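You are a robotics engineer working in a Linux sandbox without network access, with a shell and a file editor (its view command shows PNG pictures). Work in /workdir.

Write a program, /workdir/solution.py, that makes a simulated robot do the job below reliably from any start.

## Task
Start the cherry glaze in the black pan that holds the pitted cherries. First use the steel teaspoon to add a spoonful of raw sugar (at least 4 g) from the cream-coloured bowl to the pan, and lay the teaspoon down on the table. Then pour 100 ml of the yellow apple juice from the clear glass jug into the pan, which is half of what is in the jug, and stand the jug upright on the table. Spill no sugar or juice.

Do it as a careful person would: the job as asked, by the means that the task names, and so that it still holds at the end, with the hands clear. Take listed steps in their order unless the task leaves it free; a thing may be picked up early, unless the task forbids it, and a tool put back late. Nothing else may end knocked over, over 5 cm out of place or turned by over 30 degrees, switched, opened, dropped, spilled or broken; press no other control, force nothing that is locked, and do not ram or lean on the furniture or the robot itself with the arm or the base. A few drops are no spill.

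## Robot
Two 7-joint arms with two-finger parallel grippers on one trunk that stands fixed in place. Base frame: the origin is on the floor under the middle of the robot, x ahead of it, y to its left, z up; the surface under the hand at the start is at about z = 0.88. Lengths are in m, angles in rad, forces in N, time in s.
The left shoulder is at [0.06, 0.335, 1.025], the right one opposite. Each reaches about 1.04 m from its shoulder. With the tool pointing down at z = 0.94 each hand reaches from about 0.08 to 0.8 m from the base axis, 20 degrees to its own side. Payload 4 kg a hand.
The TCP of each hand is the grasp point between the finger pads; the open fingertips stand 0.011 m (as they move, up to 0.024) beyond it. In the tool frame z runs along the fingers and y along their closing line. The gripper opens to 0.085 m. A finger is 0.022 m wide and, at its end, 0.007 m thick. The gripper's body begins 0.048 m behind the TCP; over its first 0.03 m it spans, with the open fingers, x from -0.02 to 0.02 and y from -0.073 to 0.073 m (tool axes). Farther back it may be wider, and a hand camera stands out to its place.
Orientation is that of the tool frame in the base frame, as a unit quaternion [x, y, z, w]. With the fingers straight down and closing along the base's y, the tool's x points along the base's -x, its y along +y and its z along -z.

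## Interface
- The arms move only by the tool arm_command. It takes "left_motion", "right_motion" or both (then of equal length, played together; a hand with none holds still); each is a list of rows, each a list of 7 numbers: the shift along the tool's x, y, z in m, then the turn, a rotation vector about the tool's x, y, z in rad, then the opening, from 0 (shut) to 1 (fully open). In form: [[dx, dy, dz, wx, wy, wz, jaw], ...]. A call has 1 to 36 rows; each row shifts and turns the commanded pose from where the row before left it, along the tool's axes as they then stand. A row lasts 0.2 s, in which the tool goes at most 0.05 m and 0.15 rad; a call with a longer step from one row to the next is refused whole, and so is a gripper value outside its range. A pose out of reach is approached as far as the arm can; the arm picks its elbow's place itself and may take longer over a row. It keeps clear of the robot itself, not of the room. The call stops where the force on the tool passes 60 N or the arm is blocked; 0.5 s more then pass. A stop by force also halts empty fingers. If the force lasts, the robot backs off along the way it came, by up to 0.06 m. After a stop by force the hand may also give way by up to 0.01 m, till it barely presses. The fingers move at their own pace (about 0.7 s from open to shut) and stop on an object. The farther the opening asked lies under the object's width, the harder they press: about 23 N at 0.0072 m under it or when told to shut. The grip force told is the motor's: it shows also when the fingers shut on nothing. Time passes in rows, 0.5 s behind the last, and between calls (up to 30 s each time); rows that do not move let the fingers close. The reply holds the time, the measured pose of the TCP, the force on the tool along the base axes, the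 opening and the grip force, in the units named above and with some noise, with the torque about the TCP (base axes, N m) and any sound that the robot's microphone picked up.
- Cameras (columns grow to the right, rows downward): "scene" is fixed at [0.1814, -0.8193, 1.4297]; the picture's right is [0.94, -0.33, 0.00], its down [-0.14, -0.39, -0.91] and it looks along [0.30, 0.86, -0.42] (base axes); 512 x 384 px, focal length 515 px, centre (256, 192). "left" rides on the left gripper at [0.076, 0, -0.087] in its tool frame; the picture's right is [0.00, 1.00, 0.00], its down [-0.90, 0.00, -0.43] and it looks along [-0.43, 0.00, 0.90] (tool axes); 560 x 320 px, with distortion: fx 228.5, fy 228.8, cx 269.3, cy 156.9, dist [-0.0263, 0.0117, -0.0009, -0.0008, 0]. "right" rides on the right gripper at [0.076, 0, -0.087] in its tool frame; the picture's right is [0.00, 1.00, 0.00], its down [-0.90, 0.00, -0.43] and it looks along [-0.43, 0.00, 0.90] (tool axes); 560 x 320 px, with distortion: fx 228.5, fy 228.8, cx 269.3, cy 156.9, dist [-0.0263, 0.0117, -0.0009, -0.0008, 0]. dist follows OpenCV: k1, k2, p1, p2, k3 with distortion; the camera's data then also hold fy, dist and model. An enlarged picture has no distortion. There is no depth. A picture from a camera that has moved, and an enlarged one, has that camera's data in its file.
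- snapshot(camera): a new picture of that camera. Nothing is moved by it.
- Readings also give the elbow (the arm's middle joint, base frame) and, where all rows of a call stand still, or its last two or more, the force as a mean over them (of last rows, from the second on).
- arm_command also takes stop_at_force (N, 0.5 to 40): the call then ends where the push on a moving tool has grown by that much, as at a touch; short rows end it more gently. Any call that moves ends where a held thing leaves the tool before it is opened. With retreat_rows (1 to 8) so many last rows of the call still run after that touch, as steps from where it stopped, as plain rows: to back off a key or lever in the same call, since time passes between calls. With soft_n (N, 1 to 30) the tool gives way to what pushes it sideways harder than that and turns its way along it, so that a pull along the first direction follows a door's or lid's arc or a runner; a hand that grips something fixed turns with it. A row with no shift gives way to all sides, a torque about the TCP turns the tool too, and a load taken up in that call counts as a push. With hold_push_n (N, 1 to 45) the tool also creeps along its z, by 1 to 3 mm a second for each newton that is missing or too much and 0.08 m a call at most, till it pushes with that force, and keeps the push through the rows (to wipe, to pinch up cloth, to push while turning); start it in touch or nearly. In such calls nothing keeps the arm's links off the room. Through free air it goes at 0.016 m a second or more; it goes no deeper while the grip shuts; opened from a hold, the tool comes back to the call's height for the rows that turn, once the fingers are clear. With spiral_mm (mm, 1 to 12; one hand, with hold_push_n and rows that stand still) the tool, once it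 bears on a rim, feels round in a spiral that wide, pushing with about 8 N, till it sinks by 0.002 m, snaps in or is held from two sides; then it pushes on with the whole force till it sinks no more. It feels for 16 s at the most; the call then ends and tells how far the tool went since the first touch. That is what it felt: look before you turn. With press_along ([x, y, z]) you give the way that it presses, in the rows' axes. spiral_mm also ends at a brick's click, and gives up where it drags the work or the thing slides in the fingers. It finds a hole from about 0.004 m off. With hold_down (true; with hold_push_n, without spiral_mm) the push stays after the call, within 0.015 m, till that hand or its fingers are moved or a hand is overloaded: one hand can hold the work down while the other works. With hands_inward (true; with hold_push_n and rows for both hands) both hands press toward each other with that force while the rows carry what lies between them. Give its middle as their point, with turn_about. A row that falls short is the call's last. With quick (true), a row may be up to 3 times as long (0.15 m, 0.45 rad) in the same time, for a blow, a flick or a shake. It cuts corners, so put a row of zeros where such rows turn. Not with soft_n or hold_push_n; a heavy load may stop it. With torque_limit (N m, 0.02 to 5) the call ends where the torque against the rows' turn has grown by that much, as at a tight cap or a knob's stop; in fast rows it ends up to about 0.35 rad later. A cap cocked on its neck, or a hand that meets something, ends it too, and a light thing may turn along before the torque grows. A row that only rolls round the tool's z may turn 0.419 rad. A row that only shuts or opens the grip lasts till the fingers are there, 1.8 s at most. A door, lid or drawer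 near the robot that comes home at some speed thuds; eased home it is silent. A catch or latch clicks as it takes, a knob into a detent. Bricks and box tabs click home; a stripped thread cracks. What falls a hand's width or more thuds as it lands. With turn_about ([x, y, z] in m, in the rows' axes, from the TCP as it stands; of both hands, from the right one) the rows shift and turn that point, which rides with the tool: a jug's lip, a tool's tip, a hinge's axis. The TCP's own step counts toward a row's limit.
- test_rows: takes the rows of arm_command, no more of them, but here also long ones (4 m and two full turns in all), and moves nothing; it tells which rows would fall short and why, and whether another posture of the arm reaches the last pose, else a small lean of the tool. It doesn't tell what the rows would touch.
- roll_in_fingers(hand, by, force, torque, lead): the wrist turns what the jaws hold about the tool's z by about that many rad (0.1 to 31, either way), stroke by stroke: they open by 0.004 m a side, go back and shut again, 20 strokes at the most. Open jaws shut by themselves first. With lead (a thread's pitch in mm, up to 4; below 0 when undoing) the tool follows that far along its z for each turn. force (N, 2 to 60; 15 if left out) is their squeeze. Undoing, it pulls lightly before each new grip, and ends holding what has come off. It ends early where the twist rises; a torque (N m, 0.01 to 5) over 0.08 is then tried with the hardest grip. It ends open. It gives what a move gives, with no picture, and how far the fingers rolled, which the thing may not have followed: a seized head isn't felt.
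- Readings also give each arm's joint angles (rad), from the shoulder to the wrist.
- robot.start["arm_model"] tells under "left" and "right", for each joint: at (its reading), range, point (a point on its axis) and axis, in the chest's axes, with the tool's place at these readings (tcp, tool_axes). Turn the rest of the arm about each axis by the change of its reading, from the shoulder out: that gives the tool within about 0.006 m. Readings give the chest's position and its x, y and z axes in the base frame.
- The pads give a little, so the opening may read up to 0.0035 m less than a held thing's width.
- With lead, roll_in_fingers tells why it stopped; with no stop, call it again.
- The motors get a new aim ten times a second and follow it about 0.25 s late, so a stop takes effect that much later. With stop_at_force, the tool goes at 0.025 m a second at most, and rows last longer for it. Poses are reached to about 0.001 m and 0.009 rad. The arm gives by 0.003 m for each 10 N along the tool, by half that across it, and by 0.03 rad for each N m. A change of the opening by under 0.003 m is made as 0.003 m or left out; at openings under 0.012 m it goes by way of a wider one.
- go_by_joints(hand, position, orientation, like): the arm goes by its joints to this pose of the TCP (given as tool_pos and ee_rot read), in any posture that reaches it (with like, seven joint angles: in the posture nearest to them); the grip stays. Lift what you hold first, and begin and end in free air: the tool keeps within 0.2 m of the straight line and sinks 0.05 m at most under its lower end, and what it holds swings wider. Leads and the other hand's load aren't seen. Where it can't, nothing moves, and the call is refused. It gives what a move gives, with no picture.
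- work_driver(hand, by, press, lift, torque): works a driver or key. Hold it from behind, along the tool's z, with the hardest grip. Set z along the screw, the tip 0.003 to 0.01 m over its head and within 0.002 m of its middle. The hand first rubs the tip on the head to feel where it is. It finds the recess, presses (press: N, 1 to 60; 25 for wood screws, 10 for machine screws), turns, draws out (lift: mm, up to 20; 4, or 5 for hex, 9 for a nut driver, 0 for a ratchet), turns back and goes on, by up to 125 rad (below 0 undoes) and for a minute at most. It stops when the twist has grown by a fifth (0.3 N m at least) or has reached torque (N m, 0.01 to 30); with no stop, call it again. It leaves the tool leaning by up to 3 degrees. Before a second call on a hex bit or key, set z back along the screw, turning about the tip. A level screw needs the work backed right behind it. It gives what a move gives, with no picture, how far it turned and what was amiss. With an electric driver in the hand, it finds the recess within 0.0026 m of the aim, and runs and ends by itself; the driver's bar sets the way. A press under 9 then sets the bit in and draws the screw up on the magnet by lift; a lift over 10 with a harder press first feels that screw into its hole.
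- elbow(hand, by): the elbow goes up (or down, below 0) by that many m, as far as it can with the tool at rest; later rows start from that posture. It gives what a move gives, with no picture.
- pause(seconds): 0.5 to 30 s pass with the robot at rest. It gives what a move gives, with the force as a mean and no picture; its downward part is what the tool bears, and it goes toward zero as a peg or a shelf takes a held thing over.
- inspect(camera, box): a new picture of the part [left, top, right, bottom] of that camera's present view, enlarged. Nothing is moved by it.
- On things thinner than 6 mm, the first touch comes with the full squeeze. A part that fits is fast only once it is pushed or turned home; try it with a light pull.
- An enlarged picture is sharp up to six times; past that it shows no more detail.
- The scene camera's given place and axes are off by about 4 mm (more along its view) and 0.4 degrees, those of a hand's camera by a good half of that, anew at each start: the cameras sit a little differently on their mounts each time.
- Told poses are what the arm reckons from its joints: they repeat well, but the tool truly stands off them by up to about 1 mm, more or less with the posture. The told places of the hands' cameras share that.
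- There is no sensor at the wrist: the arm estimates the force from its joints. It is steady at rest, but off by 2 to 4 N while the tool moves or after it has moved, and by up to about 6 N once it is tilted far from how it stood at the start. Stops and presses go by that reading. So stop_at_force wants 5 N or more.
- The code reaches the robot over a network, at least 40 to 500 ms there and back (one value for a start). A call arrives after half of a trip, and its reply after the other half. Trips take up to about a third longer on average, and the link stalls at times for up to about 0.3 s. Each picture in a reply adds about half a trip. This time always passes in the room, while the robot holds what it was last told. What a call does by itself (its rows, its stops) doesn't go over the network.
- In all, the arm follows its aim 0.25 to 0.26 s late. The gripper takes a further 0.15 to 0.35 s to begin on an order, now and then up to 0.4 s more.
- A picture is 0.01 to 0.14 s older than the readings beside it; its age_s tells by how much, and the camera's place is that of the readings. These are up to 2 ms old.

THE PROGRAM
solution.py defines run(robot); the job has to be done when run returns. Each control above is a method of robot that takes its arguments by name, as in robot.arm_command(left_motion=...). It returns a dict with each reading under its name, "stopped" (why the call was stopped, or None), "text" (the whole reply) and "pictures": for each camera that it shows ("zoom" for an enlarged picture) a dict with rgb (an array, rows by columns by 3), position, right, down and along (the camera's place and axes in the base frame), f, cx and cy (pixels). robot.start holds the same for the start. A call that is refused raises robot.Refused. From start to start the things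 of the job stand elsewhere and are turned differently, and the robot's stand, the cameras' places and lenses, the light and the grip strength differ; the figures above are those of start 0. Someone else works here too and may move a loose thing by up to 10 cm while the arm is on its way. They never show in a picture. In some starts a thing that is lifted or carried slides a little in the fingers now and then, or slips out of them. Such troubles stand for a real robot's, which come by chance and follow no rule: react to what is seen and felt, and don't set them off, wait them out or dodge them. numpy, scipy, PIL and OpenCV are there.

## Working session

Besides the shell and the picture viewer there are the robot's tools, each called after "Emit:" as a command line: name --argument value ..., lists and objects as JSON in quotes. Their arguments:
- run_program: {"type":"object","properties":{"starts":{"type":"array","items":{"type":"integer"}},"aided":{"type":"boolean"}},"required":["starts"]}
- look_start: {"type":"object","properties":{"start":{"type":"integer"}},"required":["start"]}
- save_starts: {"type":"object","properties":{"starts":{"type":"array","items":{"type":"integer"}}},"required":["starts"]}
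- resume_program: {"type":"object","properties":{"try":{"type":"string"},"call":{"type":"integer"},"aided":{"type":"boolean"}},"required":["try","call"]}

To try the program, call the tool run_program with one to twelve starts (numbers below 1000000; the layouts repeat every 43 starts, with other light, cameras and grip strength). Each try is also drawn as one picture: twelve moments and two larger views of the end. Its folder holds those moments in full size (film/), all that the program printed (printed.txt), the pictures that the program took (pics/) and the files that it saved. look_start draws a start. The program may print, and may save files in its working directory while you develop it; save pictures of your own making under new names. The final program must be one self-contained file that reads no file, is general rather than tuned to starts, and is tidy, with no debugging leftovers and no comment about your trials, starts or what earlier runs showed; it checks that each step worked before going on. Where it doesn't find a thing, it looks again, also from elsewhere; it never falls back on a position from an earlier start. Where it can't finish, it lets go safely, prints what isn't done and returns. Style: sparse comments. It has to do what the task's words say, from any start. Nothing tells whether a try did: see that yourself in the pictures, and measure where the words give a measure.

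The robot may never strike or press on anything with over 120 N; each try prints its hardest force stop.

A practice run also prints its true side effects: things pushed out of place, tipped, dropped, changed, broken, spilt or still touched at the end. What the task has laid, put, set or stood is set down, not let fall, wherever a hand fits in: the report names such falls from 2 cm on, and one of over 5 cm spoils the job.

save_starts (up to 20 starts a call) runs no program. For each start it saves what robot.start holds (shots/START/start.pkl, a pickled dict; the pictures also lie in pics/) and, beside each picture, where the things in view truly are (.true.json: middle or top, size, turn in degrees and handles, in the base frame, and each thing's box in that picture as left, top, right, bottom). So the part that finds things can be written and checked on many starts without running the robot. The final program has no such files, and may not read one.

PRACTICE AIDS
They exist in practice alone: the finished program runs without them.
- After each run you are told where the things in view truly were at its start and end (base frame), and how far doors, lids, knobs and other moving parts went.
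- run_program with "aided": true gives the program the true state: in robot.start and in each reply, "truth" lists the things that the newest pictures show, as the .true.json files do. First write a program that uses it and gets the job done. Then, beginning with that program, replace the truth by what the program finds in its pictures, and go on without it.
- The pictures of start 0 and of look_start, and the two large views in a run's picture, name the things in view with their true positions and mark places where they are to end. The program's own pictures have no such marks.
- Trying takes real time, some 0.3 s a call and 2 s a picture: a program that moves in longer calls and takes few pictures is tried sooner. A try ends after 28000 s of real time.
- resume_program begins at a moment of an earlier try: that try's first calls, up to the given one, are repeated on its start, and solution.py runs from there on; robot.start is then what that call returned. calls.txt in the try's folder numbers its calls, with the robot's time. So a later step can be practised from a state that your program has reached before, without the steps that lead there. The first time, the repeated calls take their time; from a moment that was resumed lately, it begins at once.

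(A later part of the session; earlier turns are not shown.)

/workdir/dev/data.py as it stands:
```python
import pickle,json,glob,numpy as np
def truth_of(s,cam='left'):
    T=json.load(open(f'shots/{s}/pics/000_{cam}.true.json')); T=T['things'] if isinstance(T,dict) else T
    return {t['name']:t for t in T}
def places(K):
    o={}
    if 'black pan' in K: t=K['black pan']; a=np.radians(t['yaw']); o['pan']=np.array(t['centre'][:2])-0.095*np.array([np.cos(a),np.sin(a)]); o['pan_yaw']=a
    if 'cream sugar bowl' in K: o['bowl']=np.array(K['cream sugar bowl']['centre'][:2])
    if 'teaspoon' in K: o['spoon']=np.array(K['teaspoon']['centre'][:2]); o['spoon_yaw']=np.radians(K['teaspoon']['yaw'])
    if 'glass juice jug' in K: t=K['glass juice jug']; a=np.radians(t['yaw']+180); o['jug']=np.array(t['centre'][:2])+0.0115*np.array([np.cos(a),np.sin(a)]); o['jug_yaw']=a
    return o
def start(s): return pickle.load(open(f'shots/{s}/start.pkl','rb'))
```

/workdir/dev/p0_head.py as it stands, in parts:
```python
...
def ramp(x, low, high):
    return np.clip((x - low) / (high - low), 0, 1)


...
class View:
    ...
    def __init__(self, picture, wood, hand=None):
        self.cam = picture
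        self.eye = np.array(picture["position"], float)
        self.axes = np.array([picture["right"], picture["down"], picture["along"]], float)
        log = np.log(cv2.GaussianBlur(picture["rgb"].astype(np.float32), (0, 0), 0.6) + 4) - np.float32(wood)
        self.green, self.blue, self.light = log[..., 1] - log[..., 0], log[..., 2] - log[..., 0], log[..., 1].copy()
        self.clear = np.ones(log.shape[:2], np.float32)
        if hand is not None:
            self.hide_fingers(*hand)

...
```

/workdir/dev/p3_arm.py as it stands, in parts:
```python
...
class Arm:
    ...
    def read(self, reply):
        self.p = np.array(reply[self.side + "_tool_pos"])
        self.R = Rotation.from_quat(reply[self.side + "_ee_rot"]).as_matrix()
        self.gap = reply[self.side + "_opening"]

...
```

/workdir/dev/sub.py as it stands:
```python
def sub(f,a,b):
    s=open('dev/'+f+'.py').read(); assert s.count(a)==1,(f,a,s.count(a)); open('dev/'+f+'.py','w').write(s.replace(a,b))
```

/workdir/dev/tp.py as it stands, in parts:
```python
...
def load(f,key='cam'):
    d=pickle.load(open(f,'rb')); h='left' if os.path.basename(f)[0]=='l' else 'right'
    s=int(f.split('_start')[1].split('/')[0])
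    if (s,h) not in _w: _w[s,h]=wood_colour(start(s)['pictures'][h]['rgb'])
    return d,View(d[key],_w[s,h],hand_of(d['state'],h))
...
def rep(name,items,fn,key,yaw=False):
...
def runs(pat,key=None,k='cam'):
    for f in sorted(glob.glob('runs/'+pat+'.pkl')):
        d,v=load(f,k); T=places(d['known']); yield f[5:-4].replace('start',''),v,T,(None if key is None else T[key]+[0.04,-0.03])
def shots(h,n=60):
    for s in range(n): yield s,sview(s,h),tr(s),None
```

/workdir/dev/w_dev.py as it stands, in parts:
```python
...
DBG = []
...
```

```bash
cd /workdir && cat dev/p1_find.py
```

```text
def fit_outline(view, image, outline, guess, spans, prior=None):
    """Moves outline(params) -> (points, outward normals) onto the falling edges of an image.
    Returns the parameters and the share of the outline in sight that lies on an edge."""
    params = np.array(guess, float)
    for span in spans:
        points, normals = outline(params)
        steps = np.linspace(-1.3 * span, 1.3 * span, 53)
        values, seen = view.sample(image, points[:, None] + steps[:, None] * normals[:, None])
        drop = cv2.filter2D(values, -1, np.float32([[1, 2, 3, 3, 3, 0, -3, -3, -3, -2, -1]]) / 12)[:, 6:-6]
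        good = seen.all(1) & (drop.max(1) > 0.1)
        if good.sum() < 8:
            return params, 0.0
        peak = np.maximum(drop - 0.8 * drop.max(1, keepdims=True), 0) + 1e-9
        peak *= np.abs(np.arange(41) - drop.argmax(1)[:, None]) <= 6
        edges = view.project(points + (peak @ steps[6:-6] / peak.sum(1))[:, None] * normals)
        along = view.project(points + 1e-4 * np.cross(UP, normals)) - view.project(points)
        across = along[:, ::-1] * [1, -1] / np.linalg.norm(along, axis=1, keepdims=True)
        weight = np.minimum(drop.max(1) / np.median(drop.max(1)[good]), 1.0) * good
        start = params

        def misses(q):
            return ((view.project(outline(q)[0]) - edges) * across).sum(1)

        def costs(q):
            miss = misses(q)
            return np.r_[weight * miss / (1 + (miss / 0.7) ** 2) ** 0.35, prior(q) if prior else q - start]

        params = least_squares(costs, start, x_scale="jac", max_nfev=12).x
    close = np.abs(misses(params)) < 1 + 15 * np.linalg.norm(along, axis=1)
    return params, np.sum(good & close) / max(seen.all(1).sum(), 0.5 * len(points))


def silhouette(view, rings, places, count):
    """Outline of a round body of (radius, height) rings at (n, 2) places, in the plane of its first ring."""
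    normals = heading(np.linspace(0, 2 * np.pi, count, endpoint=False))
    best = None
    for radius, height in rings:
        points = np.c_[places, np.full(len(places), TABLE + height)][:, None] + radius * normals
        points = view.eye + (points - view.eye) * (view.eye[2] - TABLE - rings[0][1]) / (view.eye[2] - TABLE - height)
        best = points if best is None else np.where(((points - best) * normals).sum(-1, keepdims=True) > 0, points, best)
    return best, normals


def grid_of(near, pitch):
    low, high = ([0.25, -0.60], [0.90, 0.65]) if near is None else (near[:2] - 0.13, near[:2] + 0.13)
    return np.stack(np.meshgrid(*(np.arange(a, b, pitch) for a, b in zip(low, high)), indexing="ij"), -1)


def find_round(view, image, rings, near, contents=None):
    """Foot of the round body that the image marks, or None. contents: (image, radius, height) of what it holds."""
    radius = rings[0][0]
    margin = min(0.006, 0.12 * radius)
    places = grid_of(near, 0.005).reshape(-1, 2)
    feet = np.c_[places, np.full(len(places), TABLE + rings[0][1])]
    size = np.array(view.clear.shape[::-1])
    places = places[((view.project(feet) > -0.25 * size) & (view.project(feet) < 1.25 * size)).all(1)]
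    if not len(places):
        return None
    points, normals = silhouette(view, rings, places, 24)
    inner, seen = view.sample(image, points - margin * normals)
    outer, seen_too = view.sample(image, points + margin * normals)
    seen &= seen_too
    score = ((inner - outer) * seen).sum(1) / np.maximum(seen.sum(1), 14)
    if contents is not None:
        spots = np.c_[places, np.full(len(places), TABLE + contents[2])][:, None] + contents[1] * normals
        score *= ramp(view.sample(contents[0], spots)[0].mean(1), 0.1, 0.3)

    def outline(q):
        points, normals = silhouette(view, rings, q[None, :2], 96)
        return points[0] + q[2] * normals, normals

    place, share = fit_outline(view, image, outline, [*places[score.argmax()], 0], (1.5 * margin, margin),
                               lambda q: [1000 * q[2]])
    DBG.append((round(float(score.max()), 2), round(float(share), 2)))
    return on_table(place) if score.max() > 0.5 and share > 0.45 else None


def find_pan(view, near=None):
    black = np.maximum(ramp(-view.light, 0.6, 1.6), ramp(view.blue, 0.3, 0.8) * ramp(-view.light, -0.4, 0.0))
    return find_round(view, black, [(PAN_R, PAN_H), (0.100, 0.008)], near)


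def sugar(view):
    green, blue = cv2.blur(view.green, (3, 3)), cv2.blur(view.blue, (3, 3))
    return (green > 0.07) & (green < 0.24) & (blue > -0.1) & (blue < 0.48) & (view.light > -0.9)


def find_bowl(view, near=None):
    cream = ramp(view.green, 0.08, 0.22) * ramp(view.blue, 0.15, 0.5) * ramp(-view.blue, -1.05, -0.85) * ramp(view.light, -0.2, 0.2)
    return find_round(view, cream, [(BOWL_R, BOWL_H)], near, (sugar(view), 0.025, 0.025))


def juice_top(view):
    return ramp(view.green, 0.15, 0.3) * ramp(-view.green, -0.62, -0.5) * ramp(-view.blue, -1.05, -0.85) * ramp(view.light, 0.2, 0.65)


def find_juice(view, near=None, ml=JUG_ML):
    return find_round(view, juice_top(view), [(JUG_INSIDE[0, 1], JUG_INSIDE[0, 0] + ml / ML_PER_M)], near)


def spoon_outline(middle, R):
    u = np.r_[np.arange(-0.068, 0.024, 0.004), np.arange(0.024, 0.0699, 0.002)]
    slope = (np.interp(u + 1e-3, *SPOON.T[:2]) - np.interp(u - 1e-3, *SPOON.T[:2])) / 2e-3
    points = np.c_[u, np.interp(u, *SPOON.T[:2]), np.interp(u, *SPOON.T[::2])]
    normals = np.c_[-slope, np.ones_like(u), 0 * u] / np.hypot(1, slope)[:, None]
    points = np.r_[points, points * [1, -1, 1], SPOON[[0, -1]] * [1, 0, 1]]
    normals = np.r_[normals, normals * [1, -1, 1], [[-1, 0, 0], [1, 0, 0]]]
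    return middle + points @ R.T, normals @ R.T


def steel(view):
    return np.maximum(ramp(view.blue, 0.2, 0.65), ramp(view.green, 0.12, 0.32))


def find_spoon(view, near=None):
    """Middle and heading of the teaspoon on the table, or None."""
    pitch, image = 0.002, steel(view)
    grid = grid_of(near, pitch)
    grid = np.pad(grid, ((40, 40), (40, 40), (0, 0)), "reflect", reflect_type="odd")
    plan, seen = view.sample(image, np.dstack([grid, np.full(grid.shape[:2], TABLE + 0.008)]))
    plan = np.where(seen, plan, 0.5).astype(np.float32)
    x, y = np.mgrid[-40:41, -40:41] * pitch
    best = (0.0,)
    for yaw in rad(np.arange(0, 360, 5)):
        u, v = x * np.cos(yaw) + y * np.sin(yaw), y * np.cos(yaw) - x * np.sin(yaw)
        gap = np.maximum(np.abs(v) - np.interp(u, *SPOON.T[:2]), np.abs(u) - 0.07)
        inner, outer = (gap < 0) * np.where(u < 0.024, 1.5, 1.0), (gap > 0.003) & (gap < 0.009)
        score = cv2.matchTemplate(plan, np.float32(inner / inner.sum() - outer / outer.sum()), cv2.TM_CCORR)
        i, j = np.unravel_index(score.argmax(), score.shape)
        best = max(best, (score[i, j], *grid[i + 40, j + 40], yaw))
    if best[0] < 0.64:
        return None
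    pose, share = fit_outline(view, image, lambda q: spoon_outline(on_table(q), rz(q[2])), best[1:], (0.005, 0.003))
    DBG.append((round(float(best[0]), 2), round(float(share), 2)))
    return (on_table(pose), pose[2]) if share > 0.5 else None


def spoon_in_hand(view, middle, R):
    """Shift of the held spoon's head and its turn (roll, pitch, yaw) from where it should be, or None."""
    def pose(q):
        Q = R @ Rotation.from_rotvec(q[3:]).as_matrix()
        return middle + R @ (SPOON_GRIP + q[:3]) - Q @ SPOON_GRIP, Q

    q, share = fit_outline(view, steel(view), lambda q: spoon_outline(*pose(q)), np.zeros(6), (0.005, 0.002, 0.0015),
                           lambda q: q / [0.004, 0.003, 0.002, 0.3, 0.1, 0.05])
    now, Q = pose(q)
    return (now - middle + (Q - R) @ SPOON_HEAD, q[3:]) if share > 0.5 else None


def spoon_load(view, middle, R):
    """Share of the spoon's head that sugar covers."""
    u, v = np.mgrid[0.028:0.068:0.0005, -0.014:0.0141:0.0005]
    covered, seen = view.sample(sugar(view), middle + np.dstack([u, v, 0 * u + SPOON_HEAD[2]]) @ R.T)
    inside = seen & (np.abs(v) < np.interp(u, *SPOON.T[:2]) - 0.0015)
    return covered[inside].sum() / max(inside.sum(), 1)


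def find_clear_spot(views, spoon, yaw):
    """A spot of bare table near the spoon with room to turn it."""
    grid = grid_of(None, 0.005)
    along = np.clip((grid - spoon[:2]) @ heading(yaw)[:2], -0.07, 0.07)
    bare = np.linalg.norm(grid - spoon[:2] - along[..., None] * heading(yaw)[:2], axis=-1) < 0.03
    for view in views:
        wood = (np.abs(cv2.blur(view.green, (3, 3))) < 0.09) & (np.abs(cv2.blur(view.blue, (3, 3))) < 0.4) & (view.light > -0.9)
        values, seen = view.sample(wood, np.dstack([grid, np.full(bare.shape, TABLE)]))
        bare |= seen & (values > 0.5)
    bare = np.pad(cv2.medianBlur(bare.astype(np.uint8), 5), 1)
    room = 0.005 * cv2.distanceTransform(bare, cv2.DIST_L2, 5)[1:-1, 1:-1]
    merit = 5 * np.minimum(room, 0.1) - np.linalg.norm(grid - spoon[:2], axis=-1)
    merit[(grid[..., 0] < 0.36) | (grid[..., 0] > 0.62) | (grid[..., 1] < 0.1) | (grid[..., 1] > 0.5)] = -1
    return on_table(grid[np.unravel_index(merit.argmax(), merit.shape)])


def find_pan_handle(views, pan):
    """Heading of the pan's steel handle, or None."""
    yaws, r = rad(np.arange(0, 360, 2)), np.linspace(0.17, 0.26, 16)
    line = pan + r[:, None] * heading(yaws)[:, None] + np.linspace(0.085, 0.102, 16)[:, None] * UP
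    score = np.zeros(len(yaws))
    for view in views:
        (left, _), (on, seen), (right, _) = (view.sample(ramp(view.blue, 0.3, 0.8), line + s * heading(yaws + np.pi / 2)[:, None])
                                             for s in (0.028, 0, -0.028))
        score += (on * seen).mean(1) - (np.maximum(left, right) * seen).mean(1)
    return yaws[score.argmax()] if score.max() > 0.4 else None
```

```bash
cd /workdir && cat dev/p2_jug.py; cat dev/w_dev.py; cat dev/build.py; cat dev/lg.sh; cat dev/tp.py; cat dev/sub.py
```

```text
def find_jug_handle(view, foot):
    """Heading of the spout, from the glass handle opposite: seen from above, a faint bar with two edges."""
    yaws, r, side = rad(np.arange(0, 360, 2)), np.linspace(0.048, 0.070, 23), np.linspace(-0.012, 0.012, 49)
    line = foot - r[:, None] * heading(yaws)[:, None] + np.interp(r, [0.048, 0.058, 0.07], [0.117, 0.119, 0.112])[:, None] * UP
    spots = line[:, :, None] + side[:, None] * heading(yaws + np.pi / 2)[:, None, None]
    edges = 0
    for image in (view.light, view.blue):
        values, seen = (a.reshape(spots.shape[:3]) for a in view.sample(image, spots.reshape(-1, len(side), 3)))
        step = (values[..., 3:] - values[..., :-3]) * (seen[..., 3:] & seen[..., :-3])
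        edges = edges + np.minimum(np.abs(step), 0.15).mean(1)
    at = (side[3:] + side[:-3]) / 2
    left, right = (edges[:, np.abs(at - s) < 0.0016].max(1) for s in (-0.0055, 0.0055))
    score = np.minimum(left, right) - edges[:, np.abs(at) > 0.009].mean(1)
    best = yaws[score.argmax()]
    rival = score[np.abs(wrap(yaws - best)) > rad(20)].max()
    DBG.append((round(float(score.max()), 2), round(float(rival), 2)))
    return best if score.max() > max(0.06, 1.3 * rival) else None


def juice_level(view, foot, ml):
    """Foot of the standing jug and the height of its juice, from the size of the surface seen from above; or None."""
    normals = heading(np.linspace(0, 2 * np.pi, 120, endpoint=False))
    guess = on_table(foot, JUG_INSIDE[0, 0] + ml / ML_PER_M)
    top, share = fit_outline(view, juice_top(view), lambda q: (q + JUG_INSIDE[0, 1] * normals, normals), guess,
                             (0.014, 0.006, 0.003))
    return (on_table(top), top[2] - TABLE) if share > 0.7 else None


def juice_plane(tilt, ml):
    """Height of the juice's surface over the middle of the foot of a tilted jug."""
    z = np.linspace(JUG_INSIDE[0, 0], JUG_H, 131)
    r = np.interp(z, *JUG_INSIDE.T)
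    heights = np.linspace(-0.04, 0.12, 81)
    x = np.clip((z * np.cos(tilt) - heights[:, None]) / max(np.sin(tilt), 0.05), -r, r)
    wet = r * r * np.arccos(x / r) - x * np.sqrt(r * r - x * x)
    return np.interp(ml, 1e6 * (wet[:, 1:] + wet[:, :-1]).sum(1) * (z[1] - z[0]) / 2, heights)


def juice_outline(foot, R, ml):
    """Edge of the juice's surface below the jug's neck."""
    up, (floor, radius), neck = R[2], JUG_INSIDE[0], 0.112
    tilt = np.arccos(min(up[2], 1.0))
    height, sin, cos = juice_plane(tilt, ml), max(np.sin(tilt), 0.01), np.cos(tilt)
    back = max((height * sin - radius) / cos, (floor - height * cos) / sin)
    front = min((height * sin + radius) / cos, (neck - height * cos) / sin)
    ahead = np.cross([0, 1, 0], up)
    middle = height * up + ahead * (back + front) / 2
    turn = np.linspace(0, 2 * np.pi, 90, endpoint=False)[:, None]
    rays = np.cos(turn) * ahead * (front - back) / 2 + np.sin(turn) * np.cross(up, ahead) * radius
    reach = np.linspace(0, 1.6, 49)
    x, y, z = np.moveaxis(middle + reach[:, None] * rays[:, None], -1, 0)
    out = np.max([np.hypot(x, y) - np.interp(z, *JUG_INSIDE.T), floor - z, z - neck], 0)
    k, i = np.arange(len(rays)), np.maximum((out > 0).argmax(1), 1)
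    reach = reach[i] - reach[1] * out[k, i] / (out[k, i] - out[k, i - 1])
    points = foot + (middle + reach[:, None] * rays) @ R.T
    normals = np.cross(np.roll(points, -1, 0) - np.roll(points, 1, 0), UP)
    return points, normals / np.linalg.norm(normals, axis=1, keepdims=True)


def jug_in_hand(view, foot, R, ml, doubt=0.001):
    """Pose of the held jug from the edge of the juice, which serves as a spirit level when it is tilted; or None."""
    def pose(q):
        Q = R @ ry(q[3])
        return foot + R @ (JUG_MIDDLE + q[:3]) - Q @ JUG_MIDDLE, Q

    free = np.interp(np.arccos(min(R[2, 2], 1.0)), rad([10, 30, 45]), [0.002, 0.03, 0.15])
    q, share = fit_outline(view, juice_top(view), lambda q: juice_outline(*pose(q), ml + 1000 * q[4]), np.zeros(5),
                           (0.014, 0.006, 0.003), lambda q: q / [0.03, 0.03, 0.03, free, doubt / 1000])
    DBG.append((round(float(share), 2), round(1000 * q[4], 1)))
    return pose(q) if share > 0.6 else None


def tilt_leaving(ml):
    """Tilt at which the jug keeps so much juice behind its neck."""
    tilts = rad(np.arange(50.0, 90.0))
    z, r = JUG_INSIDE[3]
    depth = [juice_plane(t, ml) - (z * np.cos(t) - r * np.sin(t)) for t in tilts]
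    return np.interp(NECK_DEPTH, depth, tilts)


# ================================================================ DEV ONLY
import pickle as _pk
DBG = []
_S = dict(t=0.0, known={}, n=0, last={})
np.set_printoptions(precision=1, suppress=True, linewidth=200)
def _say(*a): print('%6.1f' % _S['t'], *a, file=open('log.txt', 'a'))
class _Proxy:
    def __init__(s, r): s._r = r; s.start = r.start; s.Refused = r.Refused; s._note(r.start)
    def _note(s, rep):
        for t in rep.get('truth') or []: _S['known'][t['name']] = t
        if rep.get('truth'): _S['truth'] = rep['truth']
        if 'time_s' in rep: _S['t'] = rep['time_s']
        if 'left_tool_pos' in rep: _S['last'] = {k: v for k, v in rep.items() if k.startswith(('left', 'right', 'time'))}
    def __getattr__(s, name):
        f = getattr(s._r, name)
        def g(**kw):
            rep = f(**kw); s._note(rep)
            if rep.get('stopped'): _say('stop', rep['stopped'][:90])
            if 'reach' in rep.get('text', ''): _say('REACH', [l[:110] for l in rep['text'].splitlines() if 'reach' in l])
            if 'heard' in rep.get('text', '') or 'sound' in rep.get('text', ''): _say('SOUND', [l[:110] for l in rep['text'].splitlines() if 'heard' in l or 'sound' in l])
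            if name in ('snapshot', 'inspect'):
                _S['n'] += 1; c = list(rep['pictures'].values())[0]
                _pk.dump(dict(cam=c, known=dict(_S['known']), truth=rep.get('truth'), state=_S['last'], poses={k: a.pose() for k, a in _S.get('arms', {}).items()}), open('%s_%03d.pkl' % (kw['camera'][0], _S['n']), 'wb'))
            return rep
        return g
def _places():
    K = _S['known']; o = {}
    if 'black pan' in K: t = K['black pan']; a = rad(t['yaw']); o['pan'] = on_table(np.array(t['centre']) - 0.095 * heading(a))
    if 'cream sugar bowl' in K: o['bowl'] = on_table(K['cream sugar bowl']['centre'])
    if 'teaspoon' in K: o['spoon'] = on_table(K['teaspoon']['centre'])
    if 'glass juice jug' in K: t = K['glass juice jug']; o['jug'] = on_table(np.array(t['centre']) - 0.0115 * heading(rad(t['yaw'])))
    return o
def _wrap(name, show):
    f = globals()[name]
    def g(*a, **k):
        DBG.clear(); r = f(*a, **k)
        try: _say('#%03d' % _S['n'], name, None if r is None else show(r, *a), DBG[-1:])
        except Exception as e: _say('#%03d' % _S['n'], name, r, repr(e))
        return r
    globals()[name] = g
def _err(p, key): return (p - _places()[key])[:2] * 1000 if key in _places() else p[:2] * 1000
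def _T(n): return _S['known'].get(n)
def _spoon_true(o, R):
    s = _T('teaspoon')
    return 'true', R.T @ (np.array(s['centre']) - o - R @ [0, 0, 0.007]) * 1000, s['tilt'] if s else None
def _jug_true(o, R):
    j = _T('glass juice jug')
    return ('true', R.T @ (np.array(j['centre']) - o - R @ JUG_MIDDLE) * 1000, round(j['tilt'] - np.degrees(np.arccos(min(1, R[2, 2]))), 1)) if j else ()
_wrap('find_pan', lambda r, *a: _err(r, 'pan'))
_wrap('find_bowl', lambda r, *a: _err(r, 'bowl'))
_wrap('find_juice', lambda r, *a: _err(r, 'jug'))
_wrap('find_spoon', lambda r, *a: (_err(r[0], 'spoon'), round(float(np.degrees(wrap(r[1] - (rad(_T('teaspoon')['yaw']) if _T('teaspoon') else 0)))), 1), _T('teaspoon') and _T('teaspoon')['tilt'], r[0][:2] * 100))
_wrap('find_clear_spot', lambda r, v, s, y: (r[:2] * 100, (r - s)[:2] * 100))
_wrap('find_pan_handle', lambda r, *a: round(float(np.degrees(r))))
_wrap('find_jug_handle', lambda r, *a: (round(float(np.degrees(r))), _T('glass juice jug') and _T('glass juice jug')['yaw'] + 180))
_wrap('juice_level', lambda r, *a: (_err(r[0], 'jug'), round(r[1] * 1000, 1)))
_wrap('spoon_in_hand', lambda r, v, o, R: (R.T @ r[0] * 1000, np.degrees(r[1]), _T('teaspoon') and _spoon_true(o, R)))
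_wrap('spoon_load', lambda r, v, o, R: (round(float(r), 2), _T('teaspoon') and _spoon_true(o, R)))
_wrap('jug_in_hand', lambda r, v, o, R, *a: (round(float(np.degrees(np.arccos(min(1, R[2, 2]))))), R.T @ (r[0] - o + (r[1] - R) @ JUG_MIDDLE) * 1000, round(float(np.degrees(Rotation.from_matrix(R.T @ r[1]).as_rotvec()[1])), 1), _jug_true(*_S['arms']['right'].pose())))
_init = Arm.__init__
def _i(s, robot, side, *a): _init(s, robot, side, *a); _S.setdefault('arms', {})[side] = s
Arm.__init__ = _i
_grip = Arm.grip
def _g(s, jaw): _grip(s, jaw); _say('grip', s.side, jaw, s.gap, 'z %.1f' % ((s.pose()[0][2] - TABLE) * 1000))
Arm.grip = _g
_att = attempt
def attempt(action):
    _say('--', action.__qualname__); r = _att(action)
    if not r: _say('-- FAILED')
    return r
if DRY:
    def _pour(s, tilted): s.pours += 1
    Juice.pour = _pour
    _gauge = Juice.gauge
    def _ga(s, foot): r = _gauge(s, foot); s.done = s.pours >= DRY; return r
    Juice.gauge = _ga
if SKIP == 'sugar':
    def _w(s): s.done = True
    Sugar.work = _w; Sugar.put_down = lambda s: None
if SKIP == 'juice':
    def _w(s): s.done = True
    Juice.work = _w; Juice.put_down = lambda s: None
_run = run
def run(robot):
    _run(_Proxy(robot)); _say('end'); print('t', _S['t'])
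import sys,glob,re
src=''.join(open(f).read() for f in sorted(glob.glob('dev/p[0-4]_*.py')))
if sys.argv[1]=='final':
    src=''.join(l for l in src.splitlines(True) if 'DBG.append' not in l)
else:
    src+='\nDRY=%s\nSKIP=%r\n'%(sys.argv[1],sys.argv[2] if len(sys.argv)>2 else '')+open('dev/w_dev.py').read()
    for f in sys.argv[3:]: src+=open(f).read()
open('solution.py','w').write(src); compile(src,'solution.py','exec'); print(len(src.splitlines()),'lines')
#!/bin/bash
sed 's/array//g; s/np.float64//g; s/[(),]//g; s/  */ /g; s/\[\]$//; s/stopped in //; s/the force on the tool changed.*/touch/' runs/$1/log.txt
import glob,time,sys,os
exec(open('dev/data.py').read()); DBG=[]
for f in sorted(glob.glob('dev/p[0-2]_*.py')): exec(open(f).read())
np.set_printoptions(precision=1,suppress=True,linewidth=170)
def hand_of(st,h): return np.array(st[h+'_tool_pos']),Rotation.from_quat(st[h+'_ee_rot']).as_matrix(),st[h+'_opening']
_w={}
def load(f,key='cam'):
    d=pickle.load(open(f,'rb')); h='left' if os.path.basename(f)[0]=='l' else 'right'
    s=int(f.split('_start')[1].split('/')[0])
    if (s,h) not in _w: _w[s,h]=wood_colour(start(s)['pictures'][h]['rgb'])
    return d,View(d[key],_w[s,h],hand_of(d['state'],h))
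def sview(s,h):
    S=start(s); c=S['pictures'][h]
    return View(c,wood_colour(c['rgb']),None if h=='scene' else hand_of(S,h))
def tr(s):
    K={}
    for c in ('scene','left','right'): K.update(truth_of(s,c))
    return places(K)
def rep(name,items,fn,key,yaw=False):
    E=[];bad=[];Q=[];t0=time.process_time()
    for tag,v,T,near in items:
        DBG.clear(); r=fn(v,near); q=DBG[-1] if DBG else (0,0)
        if r is None: bad.append((tag,'none',q)); continue
        p=r[0] if yaw else r; e=list((p[:2]-T[key])*1000)+([np.degrees(wrap(r[1]-T[key+'_yaw']))] if yaw else [])
        if np.abs(e).max()>20: bad.append((tag,np.round(e).tolist(),q))
        else: E.append(e); Q.append(q)
    E=np.array(E); Q=np.array(Q)
    print(name,'n',len(E),*(('mean',E.mean(0),'sd',E.std(0),'max',np.abs(E).max(0),'qmin',Q.min(0).tolist(),'qmed',np.median(Q,0).round(2).tolist()) if len(E) else ()),'t %.2f'%((time.process_time()-t0)/max(1,len(E)+len(bad))),'BAD',len(bad),bad[:6])
def runs(pat,key=None,k='cam'):
    for f in sorted(glob.glob('runs/'+pat+'.pkl')):
        d,v=load(f,k); T=places(d['known']); yield f[5:-4].replace('start',''),v,T,(None if key is None else T[key]+[0.04,-0.03])
def shots(h,n=60):
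    for s in range(n): yield s,sview(s,h),tr(s),None
def sub(f,a,b):
    s=open('dev/'+f+'.py').read(); assert s.count(a)==1,(f,a,s.count(a)); open('dev/'+f+'.py','w').write(s.replace(a,b))
```

```bash
cd /workdir && cat v/t1.py v/t3.py; for s in 5 9 13 22 27 28 36 19 35; do echo == $s; dev/lg.sh 026_start$s | grep -E "jug_in_hand|juice_level" | cut -c1-150; done | head -120
```

```text
exec(open('dev/tp.py').read())
rep('pan scene',shots('scene',43),find_pan,'pan')
rep('pan left',shots('left',43),find_pan,'pan')
rep('pan survey',runs('02[01]*/l_survey'),find_pan,'pan')
rep('pan l_pan',runs('02[01]*/l_pan','pan'),find_pan,'pan')
rep('pan l_watch',runs('02[01]*/l_watch','pan'),find_pan,'pan')
rep('bowl hi',runs('02[01]*/l_bowl_hi','bowl'),find_bowl,'bowl')
rep('bowl mid',runs('02[01]*/l_bowl_mid','bowl'),find_bowl,'bowl')
rep('bowl scene',shots('scene',43),find_bowl,'bowl')
rep('bowl survey',runs('02[01]*/l_survey'),find_bowl,'bowl')
rep('juice scene',shots('scene',43),find_juice,'jug')
rep('juice survey',runs('02[013]*/r_survey'),find_juice,'jug')
rep('juice lo',runs('023*/r_?jug_lo0','jug'),find_juice,'jug')
rep('spoon survey',runs('02[01]*/l_survey'),find_spoon,'spoon',1)
rep('spoon hi',runs('02[01]*/l_spoon_hi?','spoon'),find_spoon,'spoon',1)
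rep('spoon lo',runs('02[01]*/l_spoon_lo?','spoon'),find_spoon,'spoon',1)
def fp(name,items,fn,key):
    out=[];n=0;top=0
    for tag,v,T,near in items:
        DBG.clear(); r=fn(v,near); n+=1
        if r is None: top=max(top,DBG[-1][0] if DBG else 0); continue
        p=r[0] if isinstance(r,tuple) else r
        if key not in T or np.linalg.norm(p[:2]-T[key])>0.03: out.append((tag,(p[:2]*100).round().tolist(),DBG[-1]))
    print('FP',name,n,'top rejected',top,len(out),out[:8])
fp('bowl in r_survey',runs('02[013]*/r_survey'),find_bowl,'bowl')
fp('bowl in right',shots('right',43),find_bowl,'bowl')
fp('bowl in left',shots('left',43),find_bowl,'bowl')
fp('juice in left',shots('left',43),find_juice,'jug')
fp('juice in right',shots('right',43),find_juice,'jug')
fp('juice in l_survey',runs('02[01]*/l_survey'),find_juice,'jug')
fp('spoon in r_survey',runs('02[013]*/r_survey'),find_spoon,'spoon')
fp('spoon in right',shots('right',43),find_spoon,'spoon')
fp('spoon in left',shots('left',43),find_spoon,'spoon')
fp('spoon in scene',shots('scene',43),find_spoon,'spoon')
fp('pan in r_survey',runs('02[013]*/r_survey'),find_pan,'pan')
fp('pan in spoon_hi',runs('02[01]*/l_spoon_hi0'),find_pan,'pan')
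exec(open('dev/tp.py').read())
def stats(v,J):
    a=heading(np.linspace(0,6.28,40)); o=[]
    for r in (0.028,0.047):
        pts=(on_table(J,0.0485)+r*a)[None]
        for im in (v.light,v.green,v.blue):
            x,s=v.sample(im,pts)
            if s.mean()<0.6: return None
            o.append(np.median(x[s]))
    return o
R=[]
for s in range(60):
    v=sview(s,'right'); T=tr(s); o=stats(v,T['jug'])
    w=wood_colour(start(s)['pictures']['right']['rgb'])
    if o: DBG.clear(); find_juice(v); R.append((np.log(259)-w[1],'s%d'%s,o,DBG[-1]))
for f in sorted(glob.glob('runs/026*/r_*.pkl')):
    d=pickle.load(open(f,'rb'))
    if d['state']['right_tool_pos'][2]<1.03 or d['state']['right_opening']<0.04 or 'dist' not in d['cam']: continue
    d,v=load(f); s=int(f.split('_start')[1].split('/')[0]); o=stats(v,places(d['known'])['jug'])
    if o and sum(x[1]==f[9:-10] for x in R)<2: DBG.clear(); find_juice(v); R.append((np.log(259)-_w[s,'right'][1],f[9:-10],o,DBG[-1]))
R.sort(key=lambda r:r[0]); print(len(R))
for h,n,o,q in R[:22]+R[22:-5:6]+R[-5:]: print('%.2f'%h,n,' '.join('%.2f'%x for x in o),q)
== 5
== 9
 105.8 #014 juice_level [0.7 0.6] 49.3 
 113.0 #016 juice_level [0.9 0.9] 49.2 
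 117.9 #017 jug_in_hand 0 [ -2. 0.3 -11.8] 0.0 'true' [ -1.2 0.2 -13.9] 0.8 [0.98 -0.0]
 120.8 #018 juice_level [1.2 0.7] 49.2 
 136.7 #022 juice_level [0.9 0.3] 49.6 
 143.6 #024 juice_level [0.7 0.8] 49.5 
 147.3 #025 jug_in_hand 0 [-0.1 0.5 2. ] 0.0 'true' [ 0.7 -0.4 -0.6] -0.4 [0.97 0.0]
 152.0 #026 jug_in_hand 0 [0.1 0.2 0.3] 0.0 'true' [ 0.6 -0.3 -0.3] -0.5 [1.0 0.0]
 160.1 #028 jug_in_hand 30 [-0.3 0. 1.3] 0.5 'true' [ 0.1 -0.5 0.1] -0.1 [0.99 0.0]
 164.7 #029 jug_in_hand 48 [-0.5 0. 1.1] -0.3 'true' [ 0.2 -0.8 0.2] 0.2 [1.0 0.0]
 168.5 #030 jug_in_hand 58 [-1.1 0.1 1.8] -0.3 'true' [ 0.4 -0.2 0. ] -0.0 [1.0 0.0]
 174.2 #031 jug_in_hand 30 [0.1 0.3 0.6] 0.6 'true' [ 0.2 -0.2 -0.2] 0.3 [0.99 0.0]
 184.4 #032 juice_level [1.2 1.2] 49.1 
 200.1 #036 juice_level [1. 1.2] 49.3 
 207.7 #038 juice_level [1.4 1.1] 49.2 
 212.4 #039 jug_in_hand 1 [0.6 0. 1.9] 0.0 'true' [-0.6 -0.1 -0.4] 0.5 [0.97 0.0]
 217.0 #040 jug_in_hand 0 [0.6 0.3 1.5] -0.0 'true' [-0.3 0. -0.1] -0.3 [0.99 0.0]
 224.3 #042 jug_in_hand 30 [-0.6 0. -3. ] 2.0 'true' [-2. 0.3 -3.9] 1.8 [0.99 -0.0]
 229.0 #043 jug_in_hand 48 [-1.4 -0. -2.4] 1.3 'true' [-1.6 -0.1 -3.9] 1.9 [1.0 0.0]
 232.8 #044 jug_in_hand 58 [-2. 0.1 -1.9] 1.9 'true' [-1.6 0.5 -3.6] 2.0 [0.98 0.0]
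 238.5 #045 jug_in_hand 30 [-0.6 0.1 -2.7] 2.2 'true' [-2. 0.2 -3.2] 1.8 [0.99 -0.0]
 249.5 #046 juice_level [1.1 0.7] 48.7 
== 13
 124.2 #018 juice_level [2.4 0.1] 46.7 
 129.9 #020 juice_level [ 1.7 -0.1] 46.0 
 132.8 #021 jug_in_hand 0 [ 0. -0.3 1.6] -0.0 'true' [ 1. 0.3 -0.1] -0.4 [0.98 0.0]
 136.7 #022 jug_in_hand 0 [-0.1 -0.3 0.3] 0.0 'true' [ 0.5 -0.1 -0.4] -0.3 [0.97 0.0]
 142.4 #024 jug_in_hand 30 [-0.2 -0.4 1.1] -0.2 'true' [ 0.1 0.3 -0.2] 0.0 [0.98 0.0]
 146.2 #025 jug_in_hand 48 [-0.8 -0.3 0.9] -0.9 'true' [0.2 0.5 0.4] 0.0 [1.0 0.0]
 149.2 #026 jug_in_hand 58 [-0.8 -0.1 1.2] -0.9 'true' [ 0.7 -0.1 0.4] 0.0 [1.0 -0.0]
 153.6 #027 jug_in_hand 30 [-0.1 -0.3 0.7] 0.1 'true' [0.9 0.5 0.2] 0.1 [1.0 0.0]
 162.6 #028 juice_level [ 2.7 -0.3] 46.1 
 175.7 #032 juice_level [ 2.8 -0.3] 46.6 
 181.0 #034 juice_level [ 1.9 -0.1] 46.7 
 184.6 #035 jug_in_hand 0 [0.1 0. 1.8] 0.0 'true' [ 1.5 -0.4 -0.1] -0.3 [0.98 0.0]
 188.5 #036 jug_in_hand 0 [-0.4 -0. 0. ] -0.0 'true' [ 1. -0.9 -0.1] -0.1 [0.96 0.0]
 193.9 #038 jug_in_hand 30 [-0.2 -0.3 0.2] -0.1 'true' [ 1.1 -0.5 -0.1] -0.1 [0.99 0.0]
 197.6 #039 jug_in_hand 48 [-0.8 -0. 1.2] -0.9 'true' [ 1.5 -0.7 -0.1] 0.2 [1.0 0.0]
 200.6 #040 jug_in_hand 58 [-1.1 -0.2 1.5] -1.2 'true' [ 0.4 -1.1 -0.3] -0.1 [1.0 -0.0]
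 205.1 #041 jug_in_hand 30 [-0.3 -0.3 1. ] 0.0 'true' [ 0.8 -1. -0.2] -0.1 [0.99 0.0]
 213.7 #042 juice_level [2.4 0.2] 45.7 
== 22
 101.2 #014 juice_level [0.6 1.4] 48.5 
 106.7 #016 juice_level [1. 1.6] 47.9 
 109.2 #017 jug_in_hand 0 [ 0.5 -0. 0.9] -0.0 'true' [ 0.6 1.2 -0.2] -0.0 [0.98 0.0]
 112.9 #018 jug_in_hand 0 [ 0.1 -0.1 0.7] 0.0 'true' [0.7 0.2 0.4] -0.2 [0.99 0.0]
 118.2 #020 jug_in_hand 30 [-0.6 0.2 1.3] 0.2 'true' [ 0.1 1.2 -0.2] -0.1 [1.0 0.0]
 121.7 #021 jug_in_hand 48 [ 1.1 0.4 -2.6] -1.8 'true' [ 2.2 0.2 -3.3] -1.0 [1.0 0.0]
 124.4 #022 jug_in_hand 58 [ 0.9 0.3 -1.8] -1.8 'true' [ 2.8 0.8 -3.1] -0.7 [1.0 -0.0]
 128.6 #023 jug_in_hand 30 [ 1.8 0.3 -2.3] -0.6 'true' [ 2.6 0.7 -3.4] -1.0 [1.0 -0.0]
 136.7 #024 juice_level [0.3 1.4] 47.2 
 146.8 #028 juice_level [0.1 1.5] 47.9 
 152.1 #030 juice_level [0.8 1.5] 47.9 
 155.3 #031 jug_in_hand 0 [-0. 0.6 2.3] 0.0 'true' [1.5 0.2 0. ] -0.2 [0.99 0.0]
 159.8 #032 jug_in_hand 1 [ -4.3 0.8 -14.4] 0.0 'true' [ -2.6 1.2 -15.4] 1.3 [1.0 -0.0]
 162.7 #033 juice_level [0.2 1.2] 47.2 
 175.1 #039 juice_level [0.1 1.4] 47.7 
 180.2 #041 juice_level [0.4 1.4] 47.1 
 183.7 #042 jug_in_hand 0 [0. 0.4 2. ] -0.0 'true' [ 0.9 -0.2 0. ] -0.3 [1.0 0.0]
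 185.8 #043 jug_in_hand 0 [0.2 0.4 1. ] 0.0 'true' [ 1.3 0. -0.3] -0.1 [0.99 0.0]
 191.4 #045 jug_in_hand 30 [-0.3 0.5 1.8] 0.1 'true' [ 0.7 0.4 -0.3] -0.3 [1.0 0.0]
 194.9 #046 jug_in_hand 48 [-0.9 0.7 1.1] -0.7 'true' [ 1.1 0.3 -0.2] 0.0 [1.0 0.0]
 197.6 #047 jug_in_hand 58 [-1.1 1. 2.8] -1.1 'true' [ 0.6 0.4 -0.5] 0.3 [1.0 -0.0]
 201.8 #048 jug_in_hand 30 [-0.1 0.3 0.8] 0.2 'true' [ 0.8 -0.2 -0.4] -0.2 [0.99 0.0]
 209.8 #049 juice_level [0.3 1. ] 46.7 
== 27
 134.9 #018 juice_level [ 1.3 -0.8] 50.3 
 140.2 #020 juice_level [ 1. -0.5] 50.6 
 143.7 #021 jug_in_hand 0 [-0. -0.1 2. ] 0.0 'true' [-0.6 -0. 0.4] -0.4 [0.94 0.0]
 147.5 #022 jug_in_hand 0 [-0.2 0.2 0.7] -0.0 'true' [-0.6 0.7 -0.7] -0.1 [1.0 0.0]
 153.2 #024 jug_in_hand 30 [-0.1 0.1 1.8] 0.2 'true' [ 0.3 0.1 -0.3] -0.0 [0.98 0.0]
 156.8 #025 jug_in_hand 48 [-0.7 -0.4 1.7] -0.5 'true' [-0. 0.4 -0.2] 0.1 [1.0 0.0]
 159.7 #026 jug_in_hand 58 [-1.4 -0.3 2.5] -0.4 'true' [-0.5 0.8 -0.3] -0.0 [1.0 -0.0]
 164.1 #027 jug_in_hand 30 [-0.2 -0. 1.6] 0.5 'true' [-0.1 0.5 -0.6] 0.3 [0.98 0.0]
 173.9 #028 juice_level [ 1.6 -0.4] 49.9 
 186.4 #032 juice_level [ 1.5 -0.2] 50.7 
 191.7 #034 juice_level [ 1.3 -0.9] 50.8 
 194.3 #035 jug_in_hand 0 [-0.1 -0.3 1.8] 0.0 'true' [ 0.7 1.2 -0.1] -0.2 [0.96 0.0]
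 198.1 #036 jug_in_hand 0 [ 0.3 -0.5 1.6] -0.0 'true' [ 0.8 0.1 -0. ] 0.5 [0.99 0.0]
 204.1 #038 jug_in_hand 30 [-0.2 -0.4 0.6] 0.2 'true' [ 0.7 0.9 -0.1] -0.1 [0.97 0.0]
 207.7 #039 jug_in_hand 48 [-0.7 -0.4 0.9] -0.3 'true' [ 0.6 1.3 -0.3] 0.3 [1.0 0.0]
 210.5 #040 jug_in_hand 58 [-1.3 -0.4 1.9] 0.2 'true' [ 0.1 1.1 -0.3] 0.0 [0.99 0.0]
 215.3 #041 jug_in_hand 30 [ 0.1 -0.3 0.7] 0.3 'true' [ 0.5 1.4 -0.1] -0.1 [0.96 0.0]
 225.1 #042 juice_level [1.1 0. ] 50.3 
== 28
 111.5 #014 juice_level [0.6 0.5] 46.5 
 119.2 #016 juice_level [0.1 0.6] 46.3 
 123.8 #017 jug_in_hand 0 [0.1 0.4 2. ] -0.0 'true' [ 0.1 0.4 -0.3] -0.3 [0.99 0.0]
 129.9 #018 jug_in_hand 0 [-0.3 0.2 0.6] -0.0 'true' [-0.1 0.1 -0.8] -0.4 [1.0 0.0]
 137.8 #020 jug_in_hand 30 [-0.3 0.3 1.5] 0.1 'true' [ 0.6 0.5 -0.5] 0.0 [0.99 0.0]
 142.2 #021 jug_in_hand 48 [1.2 0.1 0.9] -2.7 'true' [ 2.2 0.2 -1.7] -2.2 [1.0 0.0]
 146.1 #022 jug_in_hand 58 [-0.9 -0.2 -0.6] 2.4 'true' [ 1.5 0.7 -2.5] 1.2 [0.97 0.0]
 151.8 #023 jug_in_hand 30 [ 1.2 0.2 -0.1] -1.1 'true' [ 1.6 0.3 -1.3] -1.0 [0.99 -0.0]
 162.0 #024 juice_level [1. 1.] 45.7 
 177.2 #028 juice_level [0.9 1.1] 46.2 
 184.5 #030 juice_level [0.9 0.4] 46.7 
 189.5 #031 jug_in_hand 0 [-0.2 0.2 2.1] -0.0 'true' [-0.2 -0.3 0.1] -0.3 [0.96 0.0]
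 194.2 #032 jug_in_hand 0 [ 0. -0.3 1.3] -0.0 'true' [ 0.6 -0.8 -0.8] -0.1 [1.0 0.0]
 203.8 #034 jug_in_hand 30 [-0.2 -0.5 1.4] 0.4 'true' [-0.1 -0.4 -0.6] 0.2 [0.99 0.0]
 208.5 #035 jug_in_hand 48 [-0.7 -0.5 1.4] -0.8 'true' [-0.2 -0. -0.5] -0.1 [1.0 0.0]
 214.2 #036 jug_in_hand 58 [-1.2 -0.7 2.7] 1.3 'true' [ 0.7 -0.2 -0.8] -0.2 [0.97 0.0]
 220.4 #037 jug_in_hand 30 [-0.1 -0.5 0.3] 0.4 'true' [ 0.8 -0.5 -0.7] 0.1 [0.96 0.0]
 232.8 #038 juice_level [ 0.6 -0.1] 46.6 
== 36
 124.9 #017 juice_level [ 0.4 -1.4] 48.2 
 130.8 #019 juice_level [ 0.3 -1.6] 48.2 
 134.6 #020 jug_in_hand 0 [-0.4 -0.4 1.7] 0.0 'true' [1. 0.5 0.3] -0.2 [0.96 0.0]
 138.6 #021 jug_in_hand 0 [ 0.1 -0. 0.7] 0.0 'true' [1. 0.7 0. ] -0.2 [0.99 0.0]
 144.4 #023 jug_in_hand 30 [-0.4 -0.1 0.9] 0.0 'true' [ 0.8 0.7 -0. ] -0.1 [0.99 0.0]
 148.3 #024 jug_in_hand 48 [-1.1 -0.2 1.6] -0.4 'true' [0.4 0.4 0.1] 0.2 [1.0 0.0]
 151.3 #025 jug_in_hand 58 [-1.7 -0.3 2. ] -0.9 'true' [ 0.6 1.1 -0.5] -0.0 [0.96 0.0]
 155.7 #026 jug_in_hand 30 [ 2.5 -0.3 -5.3] 0.6 'true' [ 3. 0.5 -6.8] -0.1 [0.99 -0.0]
 165.3 #027 juice_level [ 0.3 -1.5] 47.1 
 177.8 #031 juice_level [ 0.2 -1.5] 47.6 
 183.7 #033 juice_level [ 0.6 -1.2] 48.0 
 187.5 #034 jug_in_hand 0 [0.5 0.1 2.7] 0.0 'true' [ 0.8 -0.1 0.2] -0.3 [0.98 0.0]
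 191.5 #035 jug_in_hand 0 [0.4 0.2 2.6] 0.0 'true' [ 1.4 0.6 -0.2] -0.3 [0.99 0.0]
 198.6 #037 jug_in_hand 30 [0. 0.3 2.5] 0.1 'true' [ 1.4 -0.1 0.3] -0.5 [0.99 0.0]
```

```bash
cd /workdir && cat > v/t4.py <<'E'
exec(open('dev/tp.py').read())
rep('juice scene',shots('scene',43),find_juice,'jug')
rep('juice survey',runs('02[013]*/r_survey'),find_juice,'jug')
rep('juice lo',runs('023*/r_?jug_lo0','jug'),find_juice,'jug')
def hi():
    for f in sorted(glob.glob('runs/02[56]*/r_*.pkl')):
        d=pickle.load(open(f,'rb'))
        if d['state']['right_tool_pos'][2]<1.03 or d['state']['right_opening']<0.04 or 'dist' not in d['cam']: continue
        d,v=load(f); yield f[5:-4],v,places(d['known']),None
rep('juice 026',hi(),find_juice,'jug')
def fp(name,items,fn,key):
    out=[];n=0;top=0
    for tag,v,T,near in items:
        DBG.clear(); r=fn(v,near); n+=1
        if r is None: top=max(top,DBG[-1][0] if DBG else 0); continue
        p=r[0] if isinstance(r,tuple) else r
        if key not in T or np.linalg.norm(p[:2]-T[key])>0.03: out.append((tag,(p[:2]*100).round().tolist(),DBG[-1]))
    print('FP',name,n,'top rejected',top,len(out),out[:8])
fp('juice in left',shots('left',43),find_juice,'jug')
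fp('juice in right',shots('right',60),find_juice,'jug')
fp('juice in l_survey',runs('02[01]*/l_survey'),find_juice,'jug')
E
python3 v/t4.py
python3 - <<'E'
exec(open('dev/sub.py').read())
sub('p0_head',"        self.clear = np.ones(log.shape[:2], np.float32)\n","        self.white = np.log(259) - wood[1]\n        self.clear = np.ones(log.shape[:2], np.float32)\n")
sub('p1_find',"""    return ramp(view.green, 0.15, 0.3) * ramp(-view.green, -0.62, -0.5) * ramp(-view.blue, -1.05, -0.85) * ramp(view.light, 0.2, 0.65)""",
"""    bright = ramp(view.light / min(view.white, 0.8), 0.25, 0.8)
    return bright * ramp(view.green, 0.15, 0.3) * ramp(-view.green, -0.62, -0.5) * ramp(-view.blue, -1.05, -0.85)""")
E
python3 v/t4.py
```

```text
juice scene n 42 mean [-3.5 -0.6] sd [7.5 6.9] max [18.8 19.3] qmin [0.66, 0.65] qmed [0.86, 0.99] t 0.17 BAD 1 [(38, [7.0, -26.0], (0.7, 0.79))]
juice survey n 32 mean [2.2 0.5] sd [2.2 1.4] max [6.5 2.7] qmin [0.66, 0.86] qmed [0.8, 0.94] t 0.11 BAD 0 []
juice lo n 21 mean [ 0.4 -0.1] sd [1.2 1.5] max [2.3 3.4] qmin [0.71, 0.73] qmed [0.84, 0.99] t 0.04 BAD 0 []
juice 026 n 43 mean [1.4 1.1] sd [2.  1.6] max [7.5 4.4] qmin [0.51, 0.79] qmed [0.82, 0.98] t 0.10 BAD 4 [('026_start23/r_011', 'none', (0.46, 0.92)), ('026_start23/r_012', 'none', (0.38, 0.9)), ('026_start23/r_013', 'none', (0.42, 0.84)), ('026_start23/r_014', 'none', (0.16, 0.31))]
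FP juice in left 43 top rejected 0.45 0 []
FP juice in right 60 top rejected 0.48 0 []
FP juice in l_survey 24 top rejected 0.43 0 []
juice scene n 42 mean [-3.5 -0.6] sd [7.5 6.9] max [18.8 19.1] qmin [0.65, 0.65] qmed [0.86, 0.98] t 0.16 BAD 1 [(38, [6.0, -26.0], (0.7, 0.79))]
juice survey n 32 mean [2.2 0.5] sd [2.2 1.4] max [6.5 2.7] qmin [0.72, 0.86] qmed [0.84, 0.93] t 0.11 BAD 0 []
juice lo n 21 mean [ 0.4 -0.1] sd [1.2 1.5] max [2.2 3.4] qmin [0.71, 0.69] qmed [0.84, 0.99] t 0.03 BAD 0 []
juice 026 n 46 mean [1.3 1.2] sd [2.  1.7] max [7.5 5. ] qmin [0.58, 0.73] qmed [0.82, 0.97] t 0.10 BAD 1 [('026_start23/r_014', 'none', (0.23, 0.35))]
FP juice in left 43 top rejected 0.46 0 []
FP juice in right 60 top rejected 0.39 0 []
FP juice in l_survey 24 top rejected 0.43 0 []
```

```bash
cd /workdir && cat dev/show.py; ls runs/026_start23 | head -40; python3 dev/show.py v/a.png 2 runs/026_start23/r_011 runs/026_start23/r_012 runs/026_start23/r_013 runs/026_start23/r_014
```

```text
import sys,pickle,cv2,numpy as np
# show.py out cols run:name[:z] ...
out=sys.argv[1]; cols=int(sys.argv[2]); ims=[]
for a in sys.argv[3:]:
    f,*z=a.split(':'); d=pickle.load(open(f+'.pkl','rb')); im=d['zoom' if z else 'cam']['rgb'][:,:,::-1]
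    c=np.zeros((320,560,3),np.uint8); c[:min(320,im.shape[0]),:im.shape[1]]=im[:320,:560]
    cv2.putText(c,f[5:],(4,14),0,0.5,(0,255,255),1); ims.append(c)
while len(ims)%cols: ims.append(ims[0]*0)
cv2.imwrite(out,np.vstack([np.hstack(ims[i:i+cols]) for i in range(0,len(ims),cols)]))
calls.txt
film
film.png
l_001.pkl
l_002.pkl
l_003.pkl
l_004.pkl
l_005.pkl
l_006.pkl
l_007.pkl
l_008.pkl
l_009.pkl
l_010.pkl
l_019.pkl
l_023.pkl
l_033.pkl
l_037.pkl
log.txt
pics
printed.txt
r_011.pkl
r_012.pkl
r_013.pkl
r_014.pkl
r_015.pkl
r_016.pkl
r_017.pkl
r_018.pkl
r_020.pkl
r_021.pkl
r_022.pkl
r_024.pkl
r_025.pkl
r_026.pkl
r_027.pkl
r_028.pkl
r_029.pkl
r_030.pkl
r_031.pkl
r_032.pkl
```

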